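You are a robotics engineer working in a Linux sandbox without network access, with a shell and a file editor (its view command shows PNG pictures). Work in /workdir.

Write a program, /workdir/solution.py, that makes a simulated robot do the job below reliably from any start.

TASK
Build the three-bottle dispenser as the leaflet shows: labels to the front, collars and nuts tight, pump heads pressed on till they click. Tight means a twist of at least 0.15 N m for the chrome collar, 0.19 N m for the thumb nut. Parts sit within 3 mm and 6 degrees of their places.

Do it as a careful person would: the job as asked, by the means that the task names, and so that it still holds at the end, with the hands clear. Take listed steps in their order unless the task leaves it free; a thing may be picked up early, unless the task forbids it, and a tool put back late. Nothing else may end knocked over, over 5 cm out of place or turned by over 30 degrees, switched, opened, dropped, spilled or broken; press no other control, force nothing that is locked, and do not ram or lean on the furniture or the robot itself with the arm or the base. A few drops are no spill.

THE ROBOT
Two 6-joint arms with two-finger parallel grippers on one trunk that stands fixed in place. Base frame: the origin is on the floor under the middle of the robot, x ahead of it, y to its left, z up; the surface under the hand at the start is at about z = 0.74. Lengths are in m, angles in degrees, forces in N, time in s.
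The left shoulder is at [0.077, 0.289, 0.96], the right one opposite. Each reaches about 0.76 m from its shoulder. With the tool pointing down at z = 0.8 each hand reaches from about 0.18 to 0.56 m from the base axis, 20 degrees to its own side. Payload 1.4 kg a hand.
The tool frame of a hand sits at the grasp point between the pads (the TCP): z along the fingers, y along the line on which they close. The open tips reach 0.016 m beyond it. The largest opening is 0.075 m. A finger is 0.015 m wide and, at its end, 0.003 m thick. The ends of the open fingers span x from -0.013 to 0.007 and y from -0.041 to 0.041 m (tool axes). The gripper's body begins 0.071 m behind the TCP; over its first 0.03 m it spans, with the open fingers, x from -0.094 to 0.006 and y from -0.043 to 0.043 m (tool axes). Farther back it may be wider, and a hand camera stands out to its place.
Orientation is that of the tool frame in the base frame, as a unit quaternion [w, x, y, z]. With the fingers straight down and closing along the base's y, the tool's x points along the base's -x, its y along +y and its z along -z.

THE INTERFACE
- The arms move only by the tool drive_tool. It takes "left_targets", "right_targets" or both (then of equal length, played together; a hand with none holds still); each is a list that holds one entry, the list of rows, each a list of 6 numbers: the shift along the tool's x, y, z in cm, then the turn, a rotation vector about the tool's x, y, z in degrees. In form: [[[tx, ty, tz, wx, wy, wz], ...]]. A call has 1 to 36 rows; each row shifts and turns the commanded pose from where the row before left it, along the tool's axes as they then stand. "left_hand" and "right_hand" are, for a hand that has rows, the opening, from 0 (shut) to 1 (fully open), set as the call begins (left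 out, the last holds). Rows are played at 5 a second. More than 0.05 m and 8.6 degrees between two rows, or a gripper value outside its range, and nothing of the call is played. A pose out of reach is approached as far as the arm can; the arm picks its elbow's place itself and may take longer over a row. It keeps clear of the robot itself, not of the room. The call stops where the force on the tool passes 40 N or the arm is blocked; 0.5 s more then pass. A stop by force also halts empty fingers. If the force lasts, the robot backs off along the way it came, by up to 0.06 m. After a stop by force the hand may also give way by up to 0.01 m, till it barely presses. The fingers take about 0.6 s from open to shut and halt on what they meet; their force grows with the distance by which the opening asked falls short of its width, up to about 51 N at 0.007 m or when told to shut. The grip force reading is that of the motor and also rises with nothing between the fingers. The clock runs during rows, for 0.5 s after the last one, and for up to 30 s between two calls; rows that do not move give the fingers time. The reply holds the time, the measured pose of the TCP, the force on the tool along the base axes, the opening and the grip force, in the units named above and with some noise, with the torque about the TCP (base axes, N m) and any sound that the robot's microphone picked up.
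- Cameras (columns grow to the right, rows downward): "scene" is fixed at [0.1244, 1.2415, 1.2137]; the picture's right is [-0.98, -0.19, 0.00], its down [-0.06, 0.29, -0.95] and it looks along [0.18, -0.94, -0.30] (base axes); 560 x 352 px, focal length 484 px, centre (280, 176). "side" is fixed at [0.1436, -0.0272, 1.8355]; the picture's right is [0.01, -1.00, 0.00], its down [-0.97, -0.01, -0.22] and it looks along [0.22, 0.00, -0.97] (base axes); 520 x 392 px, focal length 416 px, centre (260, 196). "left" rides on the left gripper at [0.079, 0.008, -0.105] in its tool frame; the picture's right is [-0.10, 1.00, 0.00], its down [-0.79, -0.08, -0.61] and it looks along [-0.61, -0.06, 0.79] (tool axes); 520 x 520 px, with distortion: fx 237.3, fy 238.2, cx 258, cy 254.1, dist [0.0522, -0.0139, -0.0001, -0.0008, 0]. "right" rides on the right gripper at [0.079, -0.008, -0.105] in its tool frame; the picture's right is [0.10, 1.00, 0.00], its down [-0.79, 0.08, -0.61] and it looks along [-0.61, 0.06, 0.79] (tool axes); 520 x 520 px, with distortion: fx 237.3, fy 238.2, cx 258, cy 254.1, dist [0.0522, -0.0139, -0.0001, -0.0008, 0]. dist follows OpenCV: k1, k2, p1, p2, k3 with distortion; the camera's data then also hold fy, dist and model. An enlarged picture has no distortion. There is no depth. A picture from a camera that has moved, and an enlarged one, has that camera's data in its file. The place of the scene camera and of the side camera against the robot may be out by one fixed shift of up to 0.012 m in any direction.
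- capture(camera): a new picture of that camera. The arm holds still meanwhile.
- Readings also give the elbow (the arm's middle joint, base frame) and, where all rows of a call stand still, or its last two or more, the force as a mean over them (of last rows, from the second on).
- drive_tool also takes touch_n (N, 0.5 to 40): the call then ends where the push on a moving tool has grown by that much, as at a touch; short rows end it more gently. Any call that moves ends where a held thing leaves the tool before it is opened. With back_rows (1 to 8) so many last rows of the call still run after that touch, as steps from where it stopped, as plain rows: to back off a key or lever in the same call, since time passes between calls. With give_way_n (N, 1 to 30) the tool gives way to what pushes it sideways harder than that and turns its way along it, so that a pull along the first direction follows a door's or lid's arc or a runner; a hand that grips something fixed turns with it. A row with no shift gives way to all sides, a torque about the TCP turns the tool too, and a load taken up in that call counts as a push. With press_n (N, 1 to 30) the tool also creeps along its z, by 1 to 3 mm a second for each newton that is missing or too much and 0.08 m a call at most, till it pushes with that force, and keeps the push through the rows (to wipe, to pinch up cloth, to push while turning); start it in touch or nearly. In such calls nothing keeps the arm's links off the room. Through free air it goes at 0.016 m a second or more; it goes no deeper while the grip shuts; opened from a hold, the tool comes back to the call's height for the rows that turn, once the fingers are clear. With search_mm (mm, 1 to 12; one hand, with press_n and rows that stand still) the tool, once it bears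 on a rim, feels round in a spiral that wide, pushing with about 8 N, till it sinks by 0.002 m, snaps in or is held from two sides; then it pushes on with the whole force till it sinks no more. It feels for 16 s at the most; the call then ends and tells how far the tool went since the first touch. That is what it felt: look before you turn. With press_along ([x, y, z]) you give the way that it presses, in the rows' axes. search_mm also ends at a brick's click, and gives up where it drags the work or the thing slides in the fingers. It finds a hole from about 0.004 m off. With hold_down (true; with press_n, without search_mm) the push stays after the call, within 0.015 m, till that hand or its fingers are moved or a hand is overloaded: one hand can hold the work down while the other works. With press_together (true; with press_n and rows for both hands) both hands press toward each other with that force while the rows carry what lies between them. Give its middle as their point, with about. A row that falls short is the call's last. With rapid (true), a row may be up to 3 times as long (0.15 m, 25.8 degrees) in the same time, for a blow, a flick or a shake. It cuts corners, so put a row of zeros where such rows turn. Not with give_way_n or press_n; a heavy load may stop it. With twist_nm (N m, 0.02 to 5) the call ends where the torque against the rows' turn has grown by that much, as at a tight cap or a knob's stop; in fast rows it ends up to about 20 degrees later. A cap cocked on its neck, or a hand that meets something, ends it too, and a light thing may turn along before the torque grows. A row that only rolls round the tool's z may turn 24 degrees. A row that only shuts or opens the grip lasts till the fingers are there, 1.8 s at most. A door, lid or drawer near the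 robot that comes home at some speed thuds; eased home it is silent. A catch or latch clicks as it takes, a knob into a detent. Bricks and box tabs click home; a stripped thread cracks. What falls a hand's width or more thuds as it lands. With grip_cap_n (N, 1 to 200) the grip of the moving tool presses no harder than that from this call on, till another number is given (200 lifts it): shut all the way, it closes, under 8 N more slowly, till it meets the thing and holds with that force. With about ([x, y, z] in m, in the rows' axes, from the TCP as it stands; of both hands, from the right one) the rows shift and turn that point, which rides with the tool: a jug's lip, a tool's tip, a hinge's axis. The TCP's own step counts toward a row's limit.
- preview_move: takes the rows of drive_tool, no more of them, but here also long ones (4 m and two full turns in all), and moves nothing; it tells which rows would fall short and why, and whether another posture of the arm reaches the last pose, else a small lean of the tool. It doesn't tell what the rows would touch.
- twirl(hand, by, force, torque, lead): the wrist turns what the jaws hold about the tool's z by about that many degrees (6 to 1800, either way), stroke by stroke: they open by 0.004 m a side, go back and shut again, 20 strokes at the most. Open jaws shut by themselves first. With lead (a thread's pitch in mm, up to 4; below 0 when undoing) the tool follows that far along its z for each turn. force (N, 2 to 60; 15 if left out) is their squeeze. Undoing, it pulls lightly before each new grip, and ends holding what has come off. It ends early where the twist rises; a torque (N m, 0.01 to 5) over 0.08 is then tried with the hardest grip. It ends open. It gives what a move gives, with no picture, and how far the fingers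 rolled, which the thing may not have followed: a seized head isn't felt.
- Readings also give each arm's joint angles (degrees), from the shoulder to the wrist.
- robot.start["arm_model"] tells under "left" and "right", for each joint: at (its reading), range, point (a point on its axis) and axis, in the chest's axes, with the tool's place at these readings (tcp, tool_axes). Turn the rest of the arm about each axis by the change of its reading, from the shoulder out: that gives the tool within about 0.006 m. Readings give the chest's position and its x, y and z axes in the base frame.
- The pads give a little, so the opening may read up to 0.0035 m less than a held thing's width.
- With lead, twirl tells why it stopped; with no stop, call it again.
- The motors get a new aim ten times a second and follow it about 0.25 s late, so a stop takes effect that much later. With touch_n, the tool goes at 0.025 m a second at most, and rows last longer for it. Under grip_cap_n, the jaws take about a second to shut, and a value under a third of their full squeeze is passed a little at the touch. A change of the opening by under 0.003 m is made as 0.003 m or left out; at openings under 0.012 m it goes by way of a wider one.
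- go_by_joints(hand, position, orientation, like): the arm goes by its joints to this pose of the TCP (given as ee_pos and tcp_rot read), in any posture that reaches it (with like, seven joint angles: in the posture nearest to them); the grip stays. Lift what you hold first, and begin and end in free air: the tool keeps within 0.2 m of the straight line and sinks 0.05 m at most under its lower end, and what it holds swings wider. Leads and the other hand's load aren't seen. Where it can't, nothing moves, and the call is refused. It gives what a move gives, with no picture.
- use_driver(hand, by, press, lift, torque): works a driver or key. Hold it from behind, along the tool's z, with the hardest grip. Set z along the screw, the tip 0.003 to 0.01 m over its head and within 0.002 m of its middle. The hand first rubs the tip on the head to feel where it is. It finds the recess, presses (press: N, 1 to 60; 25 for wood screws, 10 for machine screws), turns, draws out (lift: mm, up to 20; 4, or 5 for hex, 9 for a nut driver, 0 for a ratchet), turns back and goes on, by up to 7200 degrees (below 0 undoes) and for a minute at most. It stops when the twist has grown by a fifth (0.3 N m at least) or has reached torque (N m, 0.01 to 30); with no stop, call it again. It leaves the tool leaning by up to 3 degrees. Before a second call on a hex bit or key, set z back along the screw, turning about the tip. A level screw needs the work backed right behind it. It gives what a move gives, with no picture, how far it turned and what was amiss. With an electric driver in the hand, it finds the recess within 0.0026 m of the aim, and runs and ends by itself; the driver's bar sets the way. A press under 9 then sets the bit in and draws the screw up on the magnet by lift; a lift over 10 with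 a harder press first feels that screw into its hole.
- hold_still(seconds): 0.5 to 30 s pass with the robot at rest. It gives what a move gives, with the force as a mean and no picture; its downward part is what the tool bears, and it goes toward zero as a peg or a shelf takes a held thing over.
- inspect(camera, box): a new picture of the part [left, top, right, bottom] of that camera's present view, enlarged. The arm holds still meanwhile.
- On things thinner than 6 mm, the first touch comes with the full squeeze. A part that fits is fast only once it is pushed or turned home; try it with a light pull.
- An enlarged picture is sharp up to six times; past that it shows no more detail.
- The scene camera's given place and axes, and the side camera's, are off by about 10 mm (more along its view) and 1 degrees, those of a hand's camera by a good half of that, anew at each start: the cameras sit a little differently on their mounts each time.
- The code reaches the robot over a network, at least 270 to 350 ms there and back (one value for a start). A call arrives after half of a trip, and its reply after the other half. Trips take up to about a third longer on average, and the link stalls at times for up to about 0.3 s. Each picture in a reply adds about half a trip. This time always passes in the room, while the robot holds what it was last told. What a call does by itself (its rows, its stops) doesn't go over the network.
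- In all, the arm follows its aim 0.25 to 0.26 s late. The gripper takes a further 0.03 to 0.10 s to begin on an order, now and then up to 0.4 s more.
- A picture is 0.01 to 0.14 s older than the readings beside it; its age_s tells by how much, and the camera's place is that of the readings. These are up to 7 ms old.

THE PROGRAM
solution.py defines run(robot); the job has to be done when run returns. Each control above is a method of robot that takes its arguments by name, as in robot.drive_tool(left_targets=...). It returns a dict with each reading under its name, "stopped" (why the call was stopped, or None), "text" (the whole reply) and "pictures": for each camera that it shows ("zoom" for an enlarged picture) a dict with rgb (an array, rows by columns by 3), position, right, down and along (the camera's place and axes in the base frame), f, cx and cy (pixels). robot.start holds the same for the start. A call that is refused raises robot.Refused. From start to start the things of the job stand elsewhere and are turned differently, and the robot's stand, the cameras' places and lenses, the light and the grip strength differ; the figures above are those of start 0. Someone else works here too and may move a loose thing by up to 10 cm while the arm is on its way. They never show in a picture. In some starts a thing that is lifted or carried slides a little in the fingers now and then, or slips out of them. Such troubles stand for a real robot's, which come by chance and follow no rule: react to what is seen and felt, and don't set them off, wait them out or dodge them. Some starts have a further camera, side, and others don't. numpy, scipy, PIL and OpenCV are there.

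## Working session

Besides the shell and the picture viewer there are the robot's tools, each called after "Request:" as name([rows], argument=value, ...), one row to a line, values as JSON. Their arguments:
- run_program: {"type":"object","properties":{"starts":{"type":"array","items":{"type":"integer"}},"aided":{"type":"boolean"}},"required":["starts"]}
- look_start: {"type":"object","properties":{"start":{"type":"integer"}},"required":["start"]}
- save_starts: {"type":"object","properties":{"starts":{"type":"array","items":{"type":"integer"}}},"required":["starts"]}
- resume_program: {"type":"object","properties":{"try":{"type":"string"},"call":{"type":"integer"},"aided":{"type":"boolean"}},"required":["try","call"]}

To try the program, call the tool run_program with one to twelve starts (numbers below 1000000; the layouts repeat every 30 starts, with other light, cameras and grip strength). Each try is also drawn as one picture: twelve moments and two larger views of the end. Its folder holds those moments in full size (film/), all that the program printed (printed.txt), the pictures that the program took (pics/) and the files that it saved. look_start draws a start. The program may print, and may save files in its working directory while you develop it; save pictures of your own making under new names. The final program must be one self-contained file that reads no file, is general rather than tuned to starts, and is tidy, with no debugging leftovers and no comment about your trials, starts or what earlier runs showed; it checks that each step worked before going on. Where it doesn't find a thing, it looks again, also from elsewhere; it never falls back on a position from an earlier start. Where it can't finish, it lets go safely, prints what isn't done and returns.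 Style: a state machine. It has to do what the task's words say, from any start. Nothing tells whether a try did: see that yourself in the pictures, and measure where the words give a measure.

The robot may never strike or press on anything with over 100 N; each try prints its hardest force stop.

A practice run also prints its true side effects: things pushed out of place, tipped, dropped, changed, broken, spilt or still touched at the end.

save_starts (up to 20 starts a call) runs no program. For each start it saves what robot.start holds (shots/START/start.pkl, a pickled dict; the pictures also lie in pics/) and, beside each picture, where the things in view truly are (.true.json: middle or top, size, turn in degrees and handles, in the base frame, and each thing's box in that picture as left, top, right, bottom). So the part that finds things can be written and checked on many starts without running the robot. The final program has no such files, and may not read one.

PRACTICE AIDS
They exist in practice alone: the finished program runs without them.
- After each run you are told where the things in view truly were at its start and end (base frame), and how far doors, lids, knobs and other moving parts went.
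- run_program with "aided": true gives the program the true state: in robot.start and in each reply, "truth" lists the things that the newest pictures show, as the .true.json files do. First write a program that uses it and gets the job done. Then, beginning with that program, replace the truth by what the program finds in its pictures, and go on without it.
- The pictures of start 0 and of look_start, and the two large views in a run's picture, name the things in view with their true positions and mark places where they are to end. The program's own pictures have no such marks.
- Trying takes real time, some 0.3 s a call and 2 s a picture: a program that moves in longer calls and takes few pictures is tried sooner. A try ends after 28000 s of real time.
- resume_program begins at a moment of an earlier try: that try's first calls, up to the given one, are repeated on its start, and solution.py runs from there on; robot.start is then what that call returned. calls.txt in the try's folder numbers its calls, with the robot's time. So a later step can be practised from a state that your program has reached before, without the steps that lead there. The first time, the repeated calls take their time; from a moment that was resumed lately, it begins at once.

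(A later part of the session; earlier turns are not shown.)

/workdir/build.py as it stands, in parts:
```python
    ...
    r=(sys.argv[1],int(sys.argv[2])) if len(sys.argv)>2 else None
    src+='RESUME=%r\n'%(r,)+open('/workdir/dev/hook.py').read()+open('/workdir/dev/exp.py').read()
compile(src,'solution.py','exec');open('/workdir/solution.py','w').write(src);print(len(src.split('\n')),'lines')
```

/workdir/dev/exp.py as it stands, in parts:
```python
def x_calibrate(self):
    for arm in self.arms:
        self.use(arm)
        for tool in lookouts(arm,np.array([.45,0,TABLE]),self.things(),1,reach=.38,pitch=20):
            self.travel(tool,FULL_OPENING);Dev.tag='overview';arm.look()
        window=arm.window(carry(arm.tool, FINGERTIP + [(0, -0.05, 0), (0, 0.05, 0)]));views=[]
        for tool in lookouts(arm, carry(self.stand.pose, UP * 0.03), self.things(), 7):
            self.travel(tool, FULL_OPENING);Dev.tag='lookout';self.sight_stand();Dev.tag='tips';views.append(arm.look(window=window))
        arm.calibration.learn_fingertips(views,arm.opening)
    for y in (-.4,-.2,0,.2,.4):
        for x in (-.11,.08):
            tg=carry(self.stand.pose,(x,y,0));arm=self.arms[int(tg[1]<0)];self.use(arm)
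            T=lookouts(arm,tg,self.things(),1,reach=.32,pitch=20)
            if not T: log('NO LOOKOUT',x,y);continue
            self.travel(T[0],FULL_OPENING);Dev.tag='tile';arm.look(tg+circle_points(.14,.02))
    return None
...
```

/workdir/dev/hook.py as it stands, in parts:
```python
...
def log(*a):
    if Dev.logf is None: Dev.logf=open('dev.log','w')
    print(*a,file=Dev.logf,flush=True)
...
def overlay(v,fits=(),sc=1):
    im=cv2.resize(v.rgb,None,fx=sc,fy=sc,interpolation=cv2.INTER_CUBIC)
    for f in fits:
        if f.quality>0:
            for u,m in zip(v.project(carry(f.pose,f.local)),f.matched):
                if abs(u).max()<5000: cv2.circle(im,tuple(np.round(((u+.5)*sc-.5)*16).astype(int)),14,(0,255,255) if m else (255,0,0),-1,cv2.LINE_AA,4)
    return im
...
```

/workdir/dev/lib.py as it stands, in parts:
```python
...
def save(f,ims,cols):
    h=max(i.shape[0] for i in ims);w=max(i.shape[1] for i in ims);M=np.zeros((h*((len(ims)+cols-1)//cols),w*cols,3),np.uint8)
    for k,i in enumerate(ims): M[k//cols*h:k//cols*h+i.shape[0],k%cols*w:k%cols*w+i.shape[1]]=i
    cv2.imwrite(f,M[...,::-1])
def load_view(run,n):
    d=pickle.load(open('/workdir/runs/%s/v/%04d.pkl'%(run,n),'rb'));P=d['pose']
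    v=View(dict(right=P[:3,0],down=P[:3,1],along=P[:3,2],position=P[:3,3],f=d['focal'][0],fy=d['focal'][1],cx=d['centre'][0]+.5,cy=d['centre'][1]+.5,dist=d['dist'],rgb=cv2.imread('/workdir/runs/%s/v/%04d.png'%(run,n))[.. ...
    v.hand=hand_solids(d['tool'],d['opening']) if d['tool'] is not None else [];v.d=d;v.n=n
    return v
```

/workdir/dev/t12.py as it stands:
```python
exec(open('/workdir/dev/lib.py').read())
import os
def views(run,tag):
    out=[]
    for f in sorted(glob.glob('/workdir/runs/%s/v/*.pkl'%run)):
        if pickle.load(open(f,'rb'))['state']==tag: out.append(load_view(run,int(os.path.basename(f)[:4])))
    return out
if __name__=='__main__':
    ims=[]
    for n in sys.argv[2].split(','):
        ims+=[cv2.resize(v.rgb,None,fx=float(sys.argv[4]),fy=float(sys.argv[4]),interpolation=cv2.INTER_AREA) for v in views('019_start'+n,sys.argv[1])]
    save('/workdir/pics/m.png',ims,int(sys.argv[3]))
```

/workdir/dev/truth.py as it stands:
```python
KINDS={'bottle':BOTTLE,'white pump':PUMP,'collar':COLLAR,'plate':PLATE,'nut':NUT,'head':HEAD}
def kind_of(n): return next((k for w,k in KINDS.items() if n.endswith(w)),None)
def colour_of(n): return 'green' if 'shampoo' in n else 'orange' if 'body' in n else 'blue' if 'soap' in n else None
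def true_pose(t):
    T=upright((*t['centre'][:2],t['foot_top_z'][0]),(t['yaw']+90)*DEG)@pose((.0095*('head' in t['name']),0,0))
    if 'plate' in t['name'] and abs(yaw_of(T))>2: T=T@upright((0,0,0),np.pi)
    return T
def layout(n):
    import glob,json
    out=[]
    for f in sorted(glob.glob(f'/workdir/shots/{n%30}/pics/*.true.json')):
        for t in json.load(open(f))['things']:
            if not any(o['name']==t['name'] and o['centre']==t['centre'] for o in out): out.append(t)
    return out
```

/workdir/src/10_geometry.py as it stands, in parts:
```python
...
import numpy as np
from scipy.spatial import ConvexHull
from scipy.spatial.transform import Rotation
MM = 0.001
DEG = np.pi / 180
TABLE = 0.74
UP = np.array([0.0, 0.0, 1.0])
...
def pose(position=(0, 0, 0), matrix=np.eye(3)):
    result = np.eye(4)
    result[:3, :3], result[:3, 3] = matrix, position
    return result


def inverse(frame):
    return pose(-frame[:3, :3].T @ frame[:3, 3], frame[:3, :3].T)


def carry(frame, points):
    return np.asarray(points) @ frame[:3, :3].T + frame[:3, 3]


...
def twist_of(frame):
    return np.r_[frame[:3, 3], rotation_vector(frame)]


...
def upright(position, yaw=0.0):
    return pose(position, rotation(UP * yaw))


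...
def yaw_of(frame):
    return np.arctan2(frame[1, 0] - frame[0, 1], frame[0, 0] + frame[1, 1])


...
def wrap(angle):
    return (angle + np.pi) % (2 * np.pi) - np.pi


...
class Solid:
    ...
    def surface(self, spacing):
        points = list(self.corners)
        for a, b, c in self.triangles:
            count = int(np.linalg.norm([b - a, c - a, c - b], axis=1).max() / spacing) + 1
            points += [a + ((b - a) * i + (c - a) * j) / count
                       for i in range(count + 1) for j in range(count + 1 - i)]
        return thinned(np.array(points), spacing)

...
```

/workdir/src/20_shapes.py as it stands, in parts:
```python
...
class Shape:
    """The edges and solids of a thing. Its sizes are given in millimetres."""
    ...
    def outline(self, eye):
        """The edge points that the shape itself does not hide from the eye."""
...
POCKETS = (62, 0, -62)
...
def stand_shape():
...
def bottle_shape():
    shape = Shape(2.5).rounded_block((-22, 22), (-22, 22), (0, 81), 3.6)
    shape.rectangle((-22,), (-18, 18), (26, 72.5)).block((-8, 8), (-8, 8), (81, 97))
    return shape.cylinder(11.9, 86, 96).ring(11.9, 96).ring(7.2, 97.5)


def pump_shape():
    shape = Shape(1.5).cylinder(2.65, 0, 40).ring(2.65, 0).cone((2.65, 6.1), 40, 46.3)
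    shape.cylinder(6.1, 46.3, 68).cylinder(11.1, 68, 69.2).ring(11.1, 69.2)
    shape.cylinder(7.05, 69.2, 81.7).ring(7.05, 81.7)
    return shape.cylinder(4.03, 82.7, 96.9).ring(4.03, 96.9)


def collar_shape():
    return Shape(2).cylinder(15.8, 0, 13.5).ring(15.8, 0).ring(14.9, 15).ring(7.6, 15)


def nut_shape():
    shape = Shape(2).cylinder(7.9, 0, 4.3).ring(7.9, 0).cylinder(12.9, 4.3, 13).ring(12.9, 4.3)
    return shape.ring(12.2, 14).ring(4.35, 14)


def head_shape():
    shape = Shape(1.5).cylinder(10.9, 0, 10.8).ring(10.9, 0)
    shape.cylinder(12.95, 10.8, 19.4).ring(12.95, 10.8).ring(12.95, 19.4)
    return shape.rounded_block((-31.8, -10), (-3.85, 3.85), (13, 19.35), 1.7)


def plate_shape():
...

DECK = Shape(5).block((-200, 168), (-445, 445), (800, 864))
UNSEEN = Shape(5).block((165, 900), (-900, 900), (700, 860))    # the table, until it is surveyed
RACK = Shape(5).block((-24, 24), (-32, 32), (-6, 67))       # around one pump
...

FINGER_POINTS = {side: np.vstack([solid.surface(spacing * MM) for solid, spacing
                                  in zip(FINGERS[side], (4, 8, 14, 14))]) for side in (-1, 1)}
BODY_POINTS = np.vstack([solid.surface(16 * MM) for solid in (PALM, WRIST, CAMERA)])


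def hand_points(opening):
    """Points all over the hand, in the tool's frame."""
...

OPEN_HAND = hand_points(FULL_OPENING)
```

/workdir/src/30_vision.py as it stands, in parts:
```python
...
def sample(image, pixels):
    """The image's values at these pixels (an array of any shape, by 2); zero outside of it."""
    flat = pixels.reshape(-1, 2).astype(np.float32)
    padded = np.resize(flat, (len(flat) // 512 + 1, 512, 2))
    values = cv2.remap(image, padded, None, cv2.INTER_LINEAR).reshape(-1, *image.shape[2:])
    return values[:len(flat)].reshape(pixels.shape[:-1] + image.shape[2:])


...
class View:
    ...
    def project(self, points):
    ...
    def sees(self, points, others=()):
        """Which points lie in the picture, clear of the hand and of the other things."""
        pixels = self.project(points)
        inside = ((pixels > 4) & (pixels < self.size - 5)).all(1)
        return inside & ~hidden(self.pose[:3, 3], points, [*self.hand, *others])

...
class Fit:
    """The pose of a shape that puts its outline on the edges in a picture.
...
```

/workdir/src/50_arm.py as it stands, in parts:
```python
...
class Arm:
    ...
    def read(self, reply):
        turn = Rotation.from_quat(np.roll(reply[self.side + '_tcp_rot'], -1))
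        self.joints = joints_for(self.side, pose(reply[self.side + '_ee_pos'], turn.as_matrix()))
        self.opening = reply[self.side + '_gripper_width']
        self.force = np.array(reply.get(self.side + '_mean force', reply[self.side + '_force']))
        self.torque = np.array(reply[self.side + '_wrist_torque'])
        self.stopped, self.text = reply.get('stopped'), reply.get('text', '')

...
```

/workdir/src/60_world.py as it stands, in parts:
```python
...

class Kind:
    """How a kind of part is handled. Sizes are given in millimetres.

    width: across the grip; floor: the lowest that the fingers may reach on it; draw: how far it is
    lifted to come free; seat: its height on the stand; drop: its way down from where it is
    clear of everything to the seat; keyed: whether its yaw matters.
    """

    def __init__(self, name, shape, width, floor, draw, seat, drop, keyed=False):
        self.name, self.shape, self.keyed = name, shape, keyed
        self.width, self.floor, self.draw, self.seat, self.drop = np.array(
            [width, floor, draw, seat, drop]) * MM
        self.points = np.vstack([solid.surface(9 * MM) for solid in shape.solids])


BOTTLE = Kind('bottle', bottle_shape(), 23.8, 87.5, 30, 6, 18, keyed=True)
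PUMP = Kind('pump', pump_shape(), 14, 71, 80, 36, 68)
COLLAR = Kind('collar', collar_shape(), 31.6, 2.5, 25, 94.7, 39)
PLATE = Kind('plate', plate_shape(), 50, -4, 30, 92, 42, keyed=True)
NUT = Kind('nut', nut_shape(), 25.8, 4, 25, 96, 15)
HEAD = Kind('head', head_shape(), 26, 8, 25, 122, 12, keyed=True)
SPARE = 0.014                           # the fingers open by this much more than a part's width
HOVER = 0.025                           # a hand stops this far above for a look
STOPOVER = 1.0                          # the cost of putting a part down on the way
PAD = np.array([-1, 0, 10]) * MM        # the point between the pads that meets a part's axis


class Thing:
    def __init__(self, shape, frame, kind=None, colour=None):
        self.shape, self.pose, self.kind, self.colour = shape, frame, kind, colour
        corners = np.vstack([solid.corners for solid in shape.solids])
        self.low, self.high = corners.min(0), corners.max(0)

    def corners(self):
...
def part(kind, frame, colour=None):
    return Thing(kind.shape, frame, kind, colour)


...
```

View /workdir/pics/m.png

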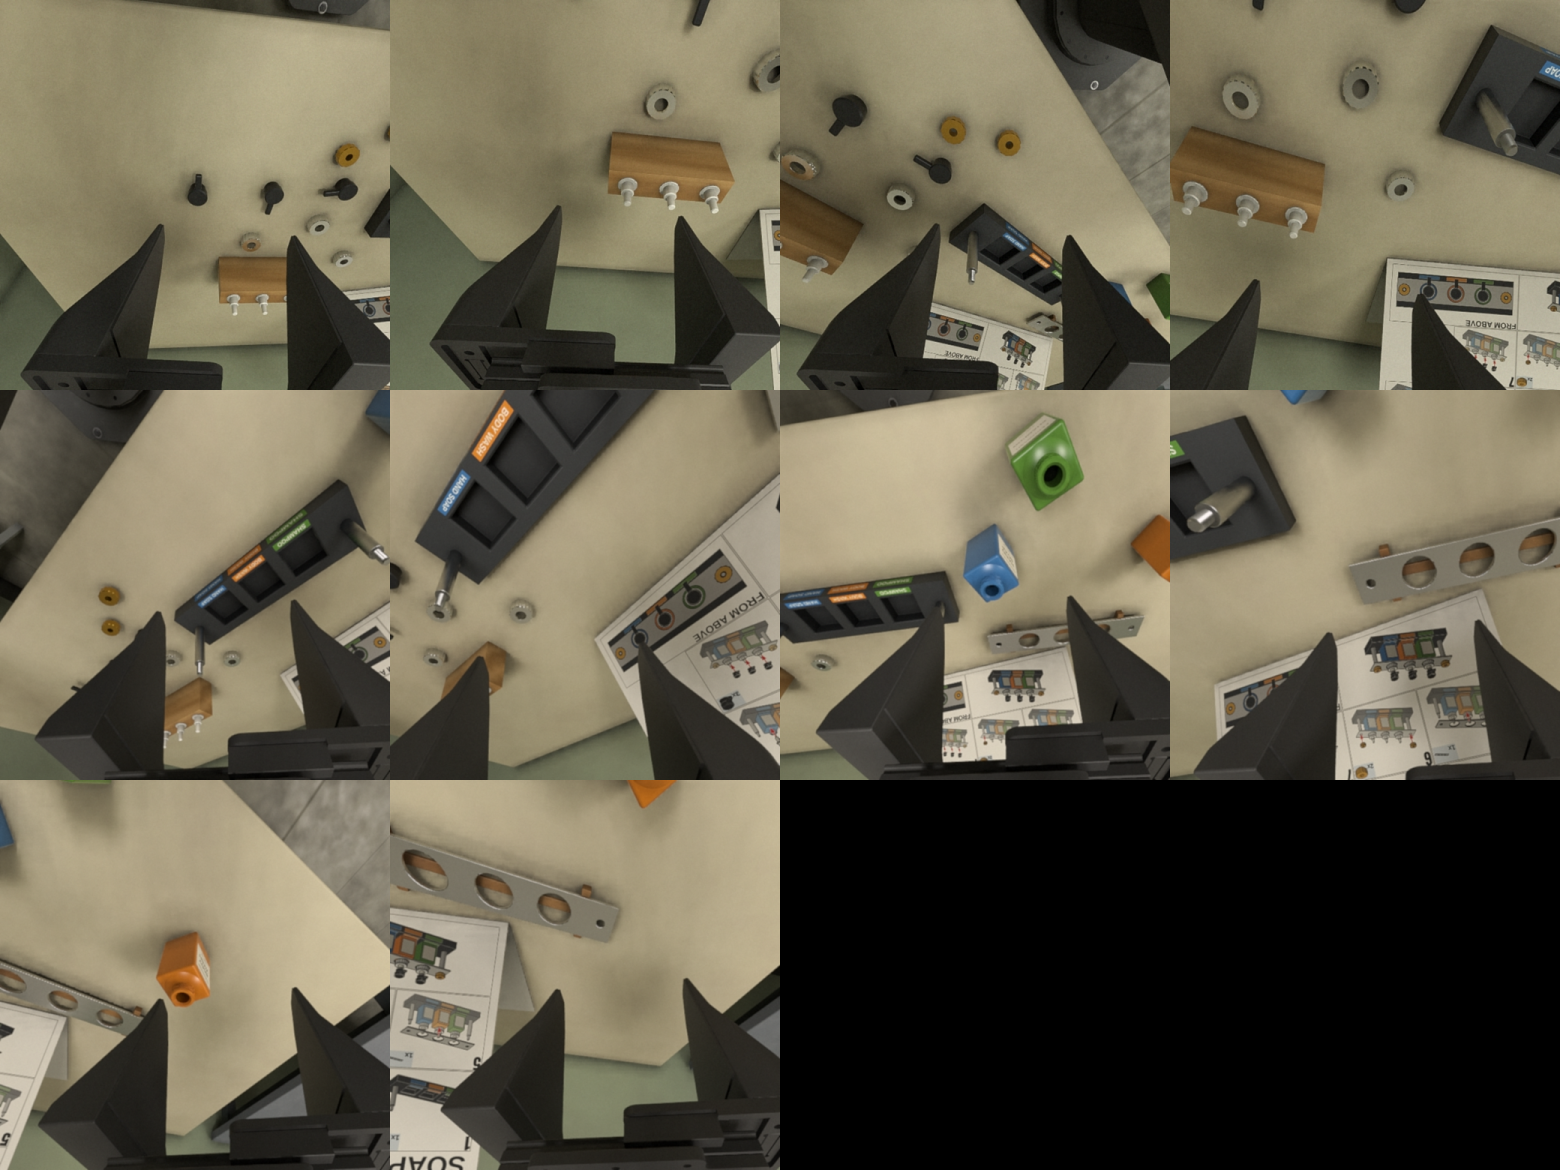

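```bash
cd /workdir && cat > dev/t13.py <<'E'
exec(open('/workdir/dev/t12.py').read().split("if __name__")[0])
ims=[]
for n in (5,8):
    vs=views('019_start%d'%n,'tips')
    for g in (vs[:7],vs[7:]):
        L=np.max([v.light.max(2) for v in g],0)
        ims.append(np.repeat((np.sqrt(L)*255).astype(np.uint8)[...,None],3,2))
        print(g[0].focal,g[0].centre,g[0].size)
save('/workdir/pics/m.png',ims,2)
E
python3 dev/t13.py
```

```text
[590.8 590.8] [255.5 328.4] [520 520]
[602.2 602.2] [265.3 328.5] [520 520]
[593.5 593.5] [256.8 327.6] [520 520]
[602.2 602.2] [265.3 327.3] [520 520]
```

View /workdir/pics/m.png

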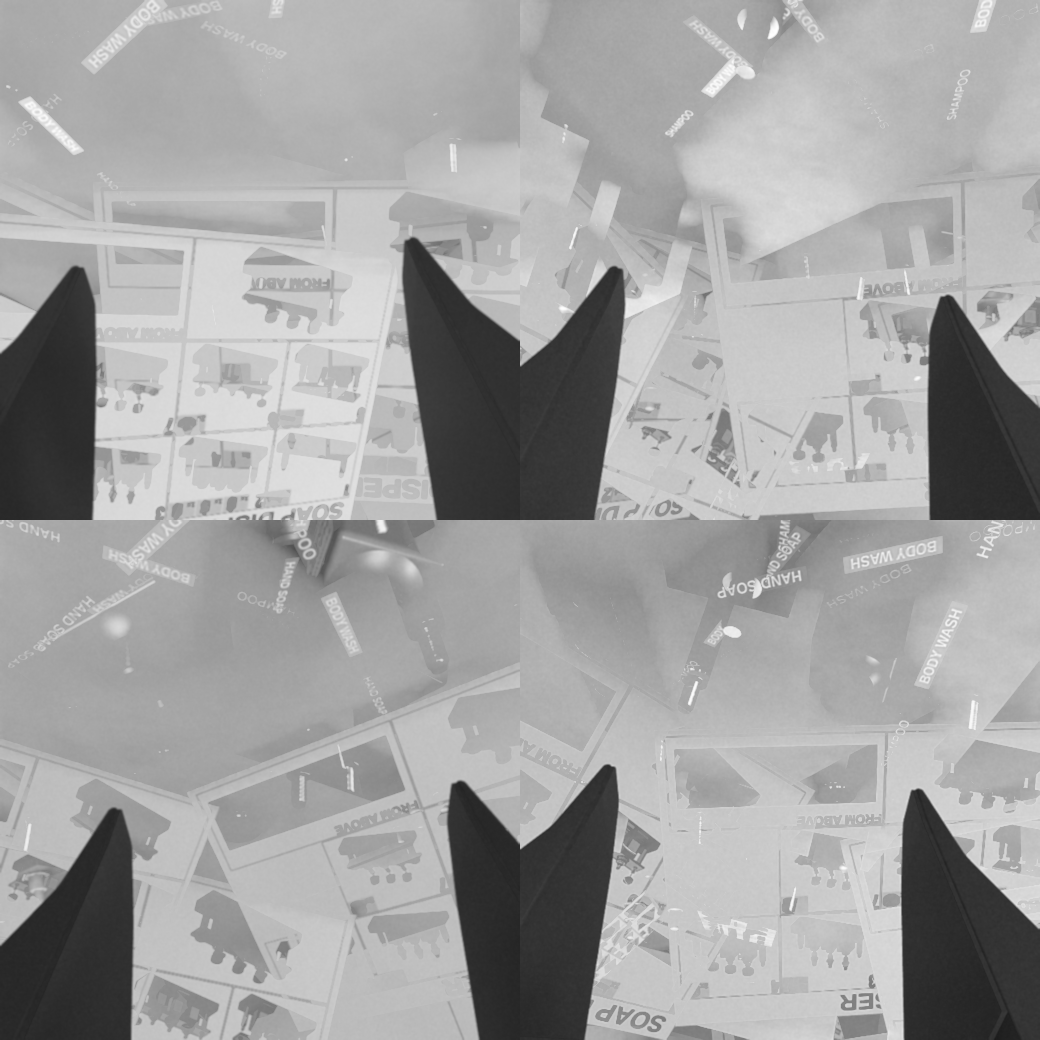

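```bash
cd /workdir && cat > dev/t14.py <<'E'
exec(open('/workdir/dev/t12.py').read().split("if __name__")[0])
import collections,colorsys
R=collections.defaultdict(list)
print([ (t['name'],t['size'],t['foot_top_z'],t['yaw']) for t in layout(5) if not kind_of(t['name'])])
for n in (2,5,6,7,8,9,10,11):
    L=layout(n);tab=[]
    for v in views('019_start%d'%n,'tile'):
        st=[t for t in L if 'stand' in t['name']]
        g=np.array([(x,y,TABLE) for x in np.arange(.25,.6,.01) for y in np.arange(-.6,.6,.01)]);g=g[v.sees(g)]
        table=np.median(sample(v.rgb.astype(np.float32),v.project(g)),0);tab.append(table)
        for t in v.d['truth']:
            k=kind_of(t['name'])
            if not k: continue
            P=true_pose(t)
            if not v.sees(carry(P,k.points)).all(): continue
            f=Fit(v,k.shape,P,np.array([3*MM,3*MM,1*MM,0,0,3*DEG*k.keyed]))
            pts=k.points if k is not PUMP else k.points[k.points[:,2]>.068]
            m=np.zeros(v.rgb.shape[:2],np.uint8);cv2.fillConvexPoly(m,cv2.convexHull(v.project(carry(f.pose,pts)).round().astype(np.int32)),1)
            c=np.median(v.rgb[m>0],0);h,s,val=colorsys.rgb_to_hsv(*c/255)
            R[k.name+(colour_of(t['name']) or '')].append([h*360,s,val,val*255/table.max(),f.quality,f.count,*(f.pose[:3,3]-P[:3,3])/MM])
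    print(n,'table',np.min(tab,0),np.max(tab,0))
for k,r in R.items():
    r=np.array(r);print(k,len(r));print('   min',r.min(0));print('   med',np.median(r,0));print('   max',r.max(0))
E
time python3 dev/t14.py
```

```text
Traceback (most recent call last):
  File "/workdir/dev/t14.py", line 4, in <module>
    print([ (t['name'],t['size'],t['foot_top_z'],t['yaw']) for t in layout(5) if not kind_of(t['name'])])
                                                                    ^^^^^^
NameError: name 'layout' is not defined. Did you mean: 'about'?

real	0m0.537s
user	0m0.634s
sys	0m0.029s
```

```bash
cd /workdir && echo "exec(open('/workdir/dev/truth.py').read())" >> dev/lib.py && time python3 dev/t14.py
```

```text
[('dispenser stand', [0.264, 0.076, 0.11], [0.74, 0.85], -90.0)]
2 table [118.09 113.    91.06] [181.71 161.   128.03]
5 table [138.33 128.56  98.19] [165.98 152.75 123.14]
6 table [152.37 138.66 107.78] [198.84 182.72 144.93]
7 table [134.25 124.09  99.8 ] [179.05 166.07 136.04]
8 table [132.62 126.41 106.35] [164.19 157.87 135.24]
9 table [149.08 138.32 103.88] [201.97 176.88 138.37]
10 table [133.   125.95  99.4 ] [167.42 164.06 136.  ]
11 table [118.47 113.54  90.45] [154.12 148.25 118.08]
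pump 69
   min [31.82  0.05  0.4   0.74  0.49 97.   -4.01 -3.13 -1.51]
   med [ 44.21   0.15   0.6    1.03   0.54 109.    -0.22  -1.18  -0.28]
   max [ 68.57   0.28   0.81   1.19   0.68 143.     3.06   5.01   0.49]
collar 78
   min [33.98  0.1   0.29  0.46  0.45 50.   -4.06 -4.18 -0.93]
   med [46.41  0.22  0.48  0.83  0.77 86.   -1.03 -1.29 -0.12]
   max [ 60.     0.41   0.67   0.99   0.91 102.     2.81   5.     0.67]
head 44
   min [ 33.33   0.02   0.11   0.22   0.81 110.    -3.17  -2.95  -1.25]
   med [ 50.     0.14   0.16   0.28   0.86 125.    -1.03  -1.05  -0.51]
   max [120.     0.27   0.23   0.32   0.96 140.     0.95   1.4    0.22]
nut 36
   min [36.35  0.68  0.35  0.66  0.59 54.   -3.14 -2.59 -0.62]
   med [39.88  0.74  0.49  0.85  0.86 70.   -0.88 -0.8  -0.25]
   max [42.    0.79  0.67  1.06  0.93 82.    0.84  2.09  0.29]
bottleblue 11
   min [202.76   0.39   0.35   0.61   0.75 124.    -1.18   0.15  -1.59]
   med [207.95   0.5    0.48   0.82   0.83 195.    -0.08   0.55  -0.7 ]
   max [211.07   0.53   0.55   1.03   0.91 250.     1.33   1.77  -0.29]
bottlegreen 11
   min [ 81.72   0.53   0.34   0.53   0.73 128.    -2.97  -0.96  -1.86]
   med [ 86.84   0.57   0.48   0.71   0.81 191.     0.91   0.43  -0.56]
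   max [ 93.23   0.6    0.59   0.87   0.93 225.     2.62   3.01   0.11]
bottleorange 8
   min [ 25.78   0.67   0.48   0.87   0.73 136.    -2.48   0.54  -1.36]
   med [ 31.27   0.77   0.64   0.97   0.8  190.5    0.7    2.16  -0.19]
   max [ 32.54   0.82   0.73   1.08   0.9  211.     1.97   4.99   0.18]
real	0m12.124s
user	0m22.586s
sys	0m0.156s
```

```bash
cd /workdir && cat > src/65_find.py <<'E'
# ------------------------------------------------------------------------ finding things

COLOURS = {'orange': (12, 52, 0.5), 'green': (62, 165, 0.33), 'blue': (175, 245, 0.2)}


def colour_at(view, points):
    """The name of the colour that the picture shows at these points."""
    rgb = np.median(sample(view.rgb, view.project(points)), 0).astype(np.float32)
    hue, saturation, value = cv2.cvtColor(rgb[None, None], cv2.COLOR_RGB2HSV)[0, 0]
    if value < 0.39 * np.percentile(view.rgb.max(2), 75):
        return 'black'
    return next((name for name, (low, high, least) in COLOURS.items()
                 if low < hue < high and saturation > least), 'pale')


class Scan:
    """A picture laid flat over a square of the table, to look for shapes as seen from above."""

    MARGIN = 0.14

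    def __init__(self, view, centre, reach, cell):
        self.view, self.cell, self.levels = view, cell, {}
        self.margin, count = int(self.MARGIN / cell), int((reach + self.MARGIN) / cell)
        self.grid = centre[:2] + cell * np.moveaxis(np.mgrid[-count:count, -count:count], 0, 2)

    def level(self, height):
        """The edges at a height, as complex numbers: their strength at twice their angle."""
        if height not in self.levels:
            pixels = self.view.project(np.dstack([self.grid, np.full(self.grid.shape[:2], height)]))
            flat = np.log(sample(self.view.light, pixels) + 0.015)
            along_x, along_y = np.gradient(flat, axis=(0, 1))
            edges = -((along_x + 1j * along_y) ** 2).sum(2)
            edges *= ((pixels > 8) & (pixels < self.view.size - 8)).all(2)
            self.levels[height] = ndimage.gaussian_filter(edges / (np.abs(edges) + 0.02), 0.8)
        return self.levels[height]

    def score(self, shape, frame):
        """For each cell, how well the shape would lie on edges if it stood there."""
        plan = shape.outline(carry(inverse(frame), UP * 1000))
        points, along = carry(frame, plan[:, :3]), plan[:, 3:] @ frame[:3, :3].T
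        flat = np.flatnonzero(np.abs(along[:, 2]) < 0.5)
        flat, size = flat[::len(flat) // 150 + 1], len(self.grid) - 2 * self.margin
        total = np.zeros((size, size), np.complex64)
        for point, (x, y, _) in zip(points[flat], along[flat]):
            row, column = self.margin + np.round(point[:2] / self.cell).astype(int)
            edges = self.level(round(point[2] / (4 * MM)) * 4 * MM)
            total += edges[row:row + size, column:column + size] * complex(x, -y) ** 2
        return total.real / len(flat)

    def find(self, shape, frames, count):
        """The likeliest poses. Each is one of these frames, moved over the table."""
        scores = np.array([self.score(shape, frame) for frame in frames])
        best = scores.max(0)
        peaks = np.argwhere((best == ndimage.maximum_filter(best, 11)) & (best > 0.15))
        return [pose((*self.grid[self.margin + row, self.margin + column], 0))
                @ frames[scores[:, row, column].argmax()]
                for row, column in sorted(peaks, key=lambda peak: -best[tuple(peak)])[:count]]


def spot_stand(view, centre):
    """The stand's fit in a picture and the colours of its pockets' tags, or None."""
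    frames = [upright(UP * TABLE, yaw * DEG) for yaw in range(-90, 90, 4)]
    tags = [np.linspace((-31.3, y - 21, 24), (-31.3, y + 21, 24), 30) * MM for y in POCKETS]
    for guess in Scan(view, centre, 0.25, 3 * MM).find(STAND, frames, 3):
        fit = Fit(view, STAND, guess, np.repeat([8 * MM, 2.5 * DEG], 3))
        colours = [colour_at(view, carry(fit.pose, np.vstack([tag + (x * MM, 0, 0) for x in (-2, 2)])))
                   for tag in tags]
        if fit.quality > 0.6 and fit.share > 0.5 and set(colours) == set(COLOURS):
            return fit, colours
    return None


def spot_parts(view, centre, kinds, others):
    """The parts of these kinds that stand round a point of the table, each with its merit."""
    scan, found = Scan(view, centre, 0.17, 1.5 * MM), []
    for kind in kinds:
        frames = [upright(UP * (TABLE + kind.foot), yaw * DEG) for yaw in kind.yaws]
        for guess in scan.find(kind.shape, frames, 6):
            colour = colour_at(view, carry(guess, kind.skin))
            if colour not in kind.colours:
                continue
            rack = [(guess, RACK.solids)] if kind is PUMP else []
            fit = Fit(view, kind.shape, guess, np.array(
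                [2 * MM, 2 * MM, 2 * MM, 0, 0, 4 * DEG * kind.keyed]), others + rack)
            if fit.quality > 0.6 and fit.share > 0.35:
                found.append((fit.quality * fit.count, part(kind, fit.pose, colour), fit))
    return found
E
python3 - <<'E'
import re
p='/workdir/src/60_world.py';s=open(p).read()
a=s.index('class Kind:');b=s.index('SPARE = ')
s=s[:a]+'''class Kind:
    """How a kind of part is found and handled. Sizes are given in millimetres.

    foot: its height over the table as it is laid out; yaws: the turns in which it looks different;
    width: across the grip; floor: the lowest that the fingers may reach on it; draw: how far it is
    lifted to come free; seat: its height on the stand; slack: how much higher it rests before it
    is screwed or pressed home; drop: how far over its seat it is clear of everything.
    """

    def __init__(self, name, shape, colours, yaws, width, floor, draw, seat, drop, slack=0, foot=0):
        self.name, self.shape, self.colours, self.yaws = name, shape, colours, yaws
        self.width, self.floor, self.draw, self.seat, self.drop, self.slack, self.foot = np.array(
            [width, floor, draw, seat, drop, slack, foot]) * MM
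        self.keyed = len(yaws) > 1
        self.points = np.vstack([solid.surface(9 * MM) for solid in shape.solids])
        shown = self.points[self.points[:, 2] > 0.7 * self.points[:, 2].max()]
        self.skin = 0.8 * shown + 0.2 * shown.mean(0)


BOTTLE = Kind('bottle', bottle_shape(), ('green', 'orange', 'blue'), range(0, 90, 8),
              width=23.8, floor=87.5, draw=30, seat=6, drop=18)
PUMP = Kind('pump', pump_shape(), ('pale',), [0],
            width=14, floor=71, draw=80, seat=36, drop=68, foot=6)
COLLAR = Kind('collar', collar_shape(), ('pale',), [0],
              width=31.6, floor=2.5, draw=25, seat=94.7, drop=39, slack=6.3)
PLATE = Kind('plate', plate_shape(), ('pale',), range(-90, 90, 3),
             width=50, floor=-4, draw=30, seat=92, drop=42, foot=12)
NUT = Kind('nut', nut_shape(), ('orange',), [0],
           width=25.8, floor=4, draw=25, seat=96, drop=15, slack=7.3)
HEAD = Kind('head', head_shape(), ('black',), range(0, 360, 10),
            width=26, floor=8, draw=25, seat=124, drop=14, slack=7)
KINDS = (BOTTLE, PUMP, COLLAR, PLATE, NUT, HEAD)
'''+s[b:]
open(p,'w').write(s)
p='/workdir/src/10_geometry.py';s=open(p).read()
s=s.replace("from scipy.spatial import ConvexHull","from scipy import ndimage\nfrom scipy.spatial import ConvexHull");open(p,'w').write(s)
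p='/workdir/src/20_shapes.py';s=open(p).read()
s=s.replace("DECK = Shape(5)","STAND = stand_shape()\nDECK = Shape(5)").replace("\n\n\n\n\nFINGER_POINTS","\n\n\nFINGER_POINTS").replace("\n\n\n\nOPEN_HAND","\n\n\nOPEN_HAND");open(p,'w').write(s)
for p in ('/workdir/dev/truth.py','/workdir/dev/hook.py'):
    s=open(p).read().replace('KINDS','KMAP').replace('colour_of','true_colour');open(p,'w').write(s)
E
cat > dev/t15.py <<'E'
exec(open('/workdir/dev/t12.py').read().split("if __name__")[0])
import time,collections
for n in (2,5,6,7,8,9,10,11):
    for v in views('019_start%d'%n,'overview')+views('019_start%d'%n,'lookout')[::7]:
        t0=time.time();r=spot_stand(v,np.array([.45,0,0]));st=[t for t in v.d['truth'] if 'stand' in t['name']]
        print(n,v.n,'%.1fs'%(time.time()-t0),r and ('q%.2f sh%.2f'%(r[0].quality,r[0].share),r[1],(twist_of(inverse(true_pose(st[0]))@r[0].pose)/np.repeat([MM,DEG],3)).round(1)))
E
python3 dev/t15.py
```

```text
2 7 0.4s ('q0.76 sh0.76', ['green', 'orange', 'blue'], array([-9.6, 21. , -3.1,  1.6,  2.3,  0.8]))
2 31 0.6s None
2 9 0.5s None
2 33 0.6s None
5 3 0.3s ('q0.74 sh0.75', ['green', 'orange', 'blue'], array([  1.2, -14.1,   4.4,  -1.2,  -1.2,  -1.4]))
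5 27 0.4s ('q0.76 sh1.00', ['green', 'orange', 'blue'], array([-2.3, -7.7, -0.4, -1.1,  3.1, -3. ]))
5 5 0.4s ('q0.76 sh0.99', ['green', 'orange', 'blue'], array([ 0.1, -9.6,  3.2, -0.8, -1.6, -1.6]))
5 29 0.5s None
6 3 0.3s ('q0.77 sh0.73', ['green', 'orange', 'blue'], array([-7.2,  9.3, -0.7,  0.1,  2.9,  0.9]))
6 27 0.4s ('q0.89 sh0.94', ['green', 'orange', 'blue'], array([ 8.5, 13. ,  3.8,  0.6, -1.6, -1.8]))
6 5 0.4s ('q0.75 sh0.87', ['green', 'orange', 'blue'], array([-5.8,  7.9, -2.3, -0.2,  3. ,  0.7]))
6 29 0.4s ('q0.80 sh0.96', ['green', 'orange', 'blue'], array([-0.3, 13.3,  5.8,  1.3, -1.2, -1.8]))
7 3 0.5s None
7 27 0.5s None
7 5 0.5s None
7 29 0.5s None
8 3 0.5s None
8 27 0.6s None
8 5 0.6s None
8 29 0.6s None
9 3 0.5s None
9 27 0.4s ('q0.91 sh1.00', ['green', 'orange', 'blue'], array([-7.4,  1.5,  3.4, -0. , -1.8,  3. ]))
9 5 0.4s ('q0.79 sh0.92', ['green', 'orange', 'blue'], array([-4.2, 11.5,  5.3,  2.2,  1.3, -1.6]))
9 29 0.4s ('q0.83 sh1.00', ['green', 'orange', 'blue'], array([-1.8, 11.9,  6.8,  0.9, -1.3,  2.9]))
10 3 0.6s None
10 27 0.6s None
10 5 0.6s None
10 29 0.6s None
11 3 0.4s ('q0.77 sh0.74', ['green', 'orange', 'blue'], array([ -5.9,  11.8, -14.3,   0.7,   3. ,   1.2]))
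11 27 0.4s ('q0.62 sh1.00', ['green', 'orange', 'blue'], array([ 0.9, 14.4, 12.8,  1.1, -0.3, -3.5]))
11 5 0.4s ('q0.75 sh0.96', ['green', 'orange', 'blue'], array([ -4. ,   5.2, -11.5,  -0. ,   3.3,   1.1]))
11 29 0.6s None/workdir/src/60_world.py:19: RuntimeWarning: Mean of empty slice.
  self.skin = 0.8 * shown + 0.2 * shown.mean(0)
numpy/_core/_methods.py:136: RuntimeWarning: invalid value encountered in divide
  ret = um.true_divide(
```

```bash
cd /workdir && sed -i 's/shown = self.points\[self.points\[:, 2\] > 0.7/shown = self.points[self.points[:, 2] >= 0.7/' src/60_world.py && cat > dev/t16.py <<'E'
exec(open('/workdir/dev/t12.py').read().split("if __name__")[0])
ims=[]
for n,k in ((2,31),(2,9),(5,29),(7,3),(7,5),(8,3),(8,29),(10,3),(10,27),(11,29),(9,3),(6,5)):
    v=load_view('019_start%d'%n,k);frames = [upright(UP * TABLE, yaw * DEG) for yaw in range(-90, 90, 4)]
    g=Scan(v,np.array([.45,0,0]), 0.25, 3 * MM).find(STAND, frames, 3)[0]
    fit = Fit(v, STAND, g, np.repeat([8 * MM, 2.5 * DEG], 3))
    tags = [np.linspace((-31.3, y - 21, 24), (-31.3, y + 21, 24), 30) * MM for y in POCKETS]
    out=[]
    for tag in tags:
        rgb = np.median(sample(v.rgb, v.project(carry(fit.pose, np.vstack([tag + (x * MM, 0, 0) for x in (-2, 2)])))), 0).astype(np.float32)
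        out+=list(cv2.cvtColor(rgb[None, None], cv2.COLOR_RGB2HSV)[0, 0])
    print(n,k,g[:2,3],'q%.2f'%fit.quality,np.array(out),np.percentile(v.rgb.max(2), 75))
    c=v.project(fit.pose[:3,3]).astype(int).clip(130,390);ims.append(overlay(v,[fit])[c[1]-130:c[1]+130,c[0]-130:c[0]+130])
save('/workdir/pics/m.png',ims,4)
E
python3 dev/t16.py
```

```text
2 31 [0.53 0.06] q0.76 [ 87.69   0.3  173.    31.98   0.51 221.5  204.74   0.28 170.5 ] 176.0
2 9 [0.5  0.01] q0.42 [ 28.03   0.7  196.   210.31   0.37 131.    36.     0.1   50.  ] 155.0
5 29 [0.42 0.04] q0.77 [ 86.04   0.33 161.5   31.73   0.56 202.   204.4    0.3  152.5 ] 170.0
7 3 [ 0.47 -0.03] q0.78 [ 84.67   0.32 139.5   30.     0.54 174.   209.59   0.26 138.  ] 151.0
7 5 [ 0.48 -0.02] q0.68 [ 86.06   0.31 158.    30.28   0.54 202.   209.32   0.28 155.  ] 154.0
8 3 [0.48 0.06] q0.77 [ 95.14   0.29 120.    30.68   0.52 168.   209.33   0.33 137.  ] 139.0
8 29 [0.47 0.06] q0.82 [ 95.06   0.32 141.    32.08   0.55 182.5    0.     0.     0.  ] 165.0
10 3 [0.47 0.01] q0.80 [ 93.03   0.32 139.5   32.67   0.53 170.   205.91   0.31 140.  ] 145.0
10 27 [0.49 0.01] q0.75 [ 87.03   0.32 143.    30.62   0.53 182.   208.92   0.3  140.  ] 146.0
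11 29 [0.47 0.13] q0.39 [ 60.     0.07  46.    90.31   0.46 106.    30.56   0.64 168.  ] 139.0
9 3 [ 0.43 -0.25] q0.20 [ 36.12   0.33 149.5   36.     0.33 169.    37.2    0.31 161.  ] 174.0
6 5 [0.36 0.01] q0.75 [ 79.68   0.34 181.5   31.34   0.57 234.5  203.74   0.26 174.  ] 174.0
```

View /workdir/pics/m.png

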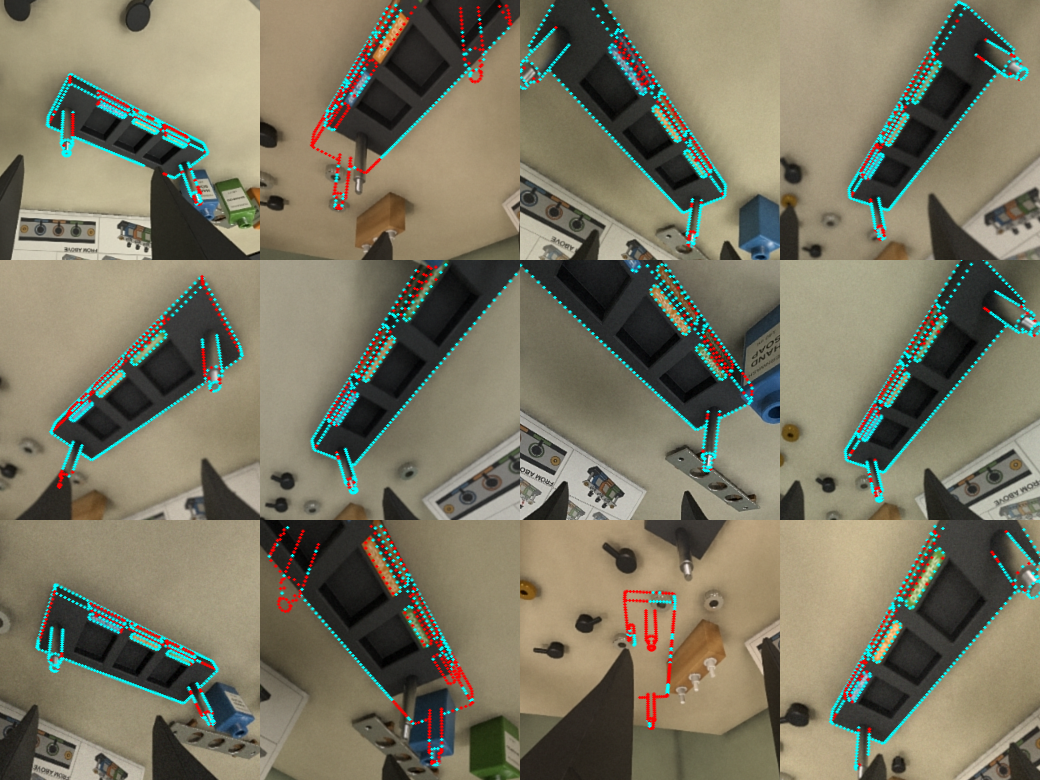

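```bash
cd /workdir && python3 - <<'E'
p='/workdir/src/65_find.py';s=open(p).read()
a=s.index('COLOURS =');b=s.index('class Scan')
s=s[:a]+'''HUES = {'orange': 31, 'green': 90, 'blue': 207}


def colour_at(view, points):
    """The nearest hue's name, the saturation and the brightness (against the whole picture's)
    that the picture shows at these points."""
    rgb = np.median(sample(view.rgb, view.project(points)), 0).astype(np.float32)
    hue, saturation, value = cv2.cvtColor(rgb[None, None], cv2.COLOR_RGB2HSV)[0, 0]
    return (min(HUES, key=lambda name: abs(HUES[name] - hue)), saturation,
            value / np.percentile(view.rgb.max(2), 75))


'''+s[b:]
a=s.index('def spot_stand');
s=s[:a]+'''def spot_stand(view, centre):
    """The stand's fit in a picture and the colours of its pockets' tags, or None."""
    frames = [upright(UP * TABLE, yaw * DEG) for yaw in range(-88, 90, 4)]
    tags = [np.mgrid[-33:-28:2, y - 21:y + 22:2, 24:25].reshape(3, -1).T * MM for y in POCKETS]
    for guess in Scan(view, centre, 0.25, 3 * MM).find(STAND, frames, 3):
        fit = Fit(view, STAND, guess, np.repeat([12 * MM, 2.5 * DEG], 3))
        colours = [colour_at(view, carry(fit.pose, tag))[0] for tag in tags]
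        if fit.quality > 0.65 and view.sees(carry(fit.pose, np.vstack(tags))).mean() > 0.9:
            if set(colours) == set(HUES):
                return fit, colours
    return None


def spot_parts(view, centre, kinds, others):
    """The parts of these kinds that stand round a point of the table, each with its merit."""
    scan, found = Scan(view, centre, 0.17, 1.5 * MM), []
    for kind in kinds:
        frames = [upright(UP * (TABLE + kind.foot), yaw * DEG) for yaw in kind.yaws]
        for guess in scan.find(kind.shape, frames, 8):
            colour, saturation, value = colour_at(view, carry(guess, kind.skin))
            if not kind.tone(saturation, value):
                continue
            rack = [(guess, RACK.solids)] if kind is PUMP else []
            fit = Fit(view, kind.shape, guess, np.array(
                [2 * MM, 2 * MM, 2 * MM, 0, 0, 4 * DEG * kind.keyed]), others + rack)
            if fit.quality > 0.5 and fit.share > 0.3:
                found.append((fit.quality * fit.count,
                              part(kind, fit.pose, colour if kind is BOTTLE else None), fit))
    return found
'''
open(p,'w').write(s)
p='/workdir/src/60_world.py';s=open(p).read()
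s=s.replace("shape, colours, yaws, width","shape, tone, yaws, width").replace("self.shape, self.colours, self.yaws = name, shape, colours, yaws","self.shape, self.tone, self.yaws = name, shape, tone, yaws")
s=s.replace("('green', 'orange', 'blue'), range","vivid, range").replace("('pale',)","pale").replace("('orange',)","vivid").replace("('black',)","dark")
s=s.replace("BOTTLE = Kind(",'''def vivid(saturation, value):
    return saturation > 0.3 and value > 0.35


def pale(saturation, value):
    return saturation < 0.55 and value > 0.35


def dark(saturation, value):
    return saturation < 0.5 and value < 0.45


BOTTLE = Kind(''').replace("    foot: its height over the table as it is laid out; yaws: the turns in which it looks different;\n","    tone: the test of its colour; yaws: the turns in which it looks different; foot: its height\n    over the table as it is laid out;\n")
s=s.replace("        shown = self.points[self.points[:, 2] >= 0.7 * self.points[:, 2].max()]\n","        shown = self.points[self.points[:, 2] >= 0.7 * self.points[:, 2].max()]\n")
open(p,'w').write(s)
E
python3 dev/t15.py | grep -c None; python3 dev/t15.py | grep None
cat > dev/t17.py <<'E'
exec(open('/workdir/dev/t12.py').read().split("if __name__")[0])
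import time,collections
R=collections.defaultdict(list);FP=[];ims=[]
for n in (2,5,6,7,8,9,10,11):
    L=[t for t in layout(n)];S=true_pose([t for t in L if 'stand' in t['name']][0]);t0=time.time()
    tg=[carry(S,(x,y,0)) for y in (-.4,-.2,0,.2,.4) for x in (-.11,.08)];hit=collections.defaultdict(list)
    for v,c in zip(views('019_start%d'%n,'tile'),tg):
        for m,th,f in spot_parts(v,c,KINDS,[(np.eye(4),DECK.solids),(S,STAND.solids)]):
            d,i=min((np.linalg.norm(true_pose(t)[:2,3]-th.pose[:2,3]),i) for i,t in enumerate(L) if kind_of(t['name']) is th.kind)
            row=[f.quality,f.share,f.count,*colour_at(v,carry(th.pose,th.kind.skin))[1:]]
            if d<.008:
                dy=wrap((yaw_of(th.pose)-yaw_of(true_pose(L[i])))*(4 if th.kind is BOTTLE else 1))/(4 if th.kind is BOTTLE else 1)/DEG*th.kind.keyed
                R[th.kind.name].append(row+[d/MM,abs(dy)]);hit[i].append(round(f.quality,2));assert th.colour==true_colour(L[i]['name'])
            else:
                loc=carry(inverse(S),th.pose[:3,3])/MM;FP.append((n,v.n,th.kind.name,np.array(row),loc[:2].round(),round(d/MM)))
    print(n,'%.0fs'%(time.time()-t0),'missed',[(t['name'],t['centre']) for i,t in enumerate(L) if kind_of(t['name']) and not hit[i]],'worst best',min(max(h) for h in hit.values() if h))
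for k,r in R.items():
    r=np.array(r);print(k,len(r),'min',r.min(0),'10%',np.percentile(r,10,axis=0)[:2],'max',r.max(0))
print(len(FP))
for f in sorted(FP,key=lambda f:-f[3][0])[:40]: print(*f)
E
python3 dev/t17.py
```

```text
5
2 9 0.6s None
2 33 0.6s None
8 29 0.6s None
9 3 0.6s None
11 29 0.6s NoneTraceback (most recent call last):
  File "/workdir/dev/t17.py", line 5, in <module>
    L=[t for t in layout(n)];S=true_pose([t for t in L if 'stand' in t['name']][0]);t0=time.time()
                                         ~~~~~~~~~~~~~~~~~~~~~~~~~~~~~~~~~~~~~~^^^
IndexError: list index out of range
```

```bash
cd /workdir && cat >> dev/t12.py <<'E'
E
python3 - <<'E'
p='/workdir/dev/t12.py';s=open(p).read()
s=s.replace("if __name__","""def run_truth(run):
    out=[]
    for f in sorted(glob.glob('/workdir/runs/%s/v/*.pkl'%run))[::-1]:
        for t in pickle.load(open(f,'rb'))['truth']:
            if not any(o['name']==t['name'] and np.linalg.norm(np.subtract(o['centre'],t['centre']))<.004 for o in out): out.append(t)
    return out
if __name__""");open(p,'w').write(s)
p='/workdir/dev/t17.py';s=open(p).read()
s=s.replace("L=[t for t in layout(n)]","L=run_truth('019_start%d'%n)").replace("print(n,'%.0fs'","print(n,len(L),'%.0fs'");open(p,'w').write(s)
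E
python3 dev/t17.py
```

```text
Traceback (most recent call last):
  File "/workdir/dev/t17.py", line 8, in <module>
    for m,th,f in spot_parts(v,c,KINDS,[(np.eye(4),DECK.solids),(S,STAND.solids)]):
                  ~~~~~~~~~~^^^^^^^^^^^^^^^^^^^^^^^^^^^^^^^^^^^^^^^^^^^^^^^^^^^^^^
  File "/workdir/src/65_find.py", line 82, in spot_parts
    fit = Fit(view, kind.shape, guess, np.array(
  File "/workdir/src/30_vision.py", line 132, in __init__
    self.search(min(1.5 * width, 9 * np.median(edges.noise)))
    ~~~~~~~~~~~^^^^^^^^^^^^^^^^^^^^^^^^^^^^^^^^^^^^^^^^^^^^^^
  File "/workdir/src/30_vision.py", line 150, in search
    score = edges.scores(pool @ self.spread.T, 0.3 * share * width) / count
            ~~~~~~~~~~~~^^^^^^^^^^^^^^^^^^^^^^^^^^^^^^^^^^^^^^^^^^^
  File "/workdir/src/30_vision.py", line 93, in scores
    strength = cv2.dilate(strength, np.ones((1, 2 * int(slack) + 1)))
cv2.error: OpenCV(4.12.0) /io/opencv/modules/imgproc/src/morph.dispatch.cpp:1037: error: (-215:Assertion failed) !src.empty() in function 'dilate'
```

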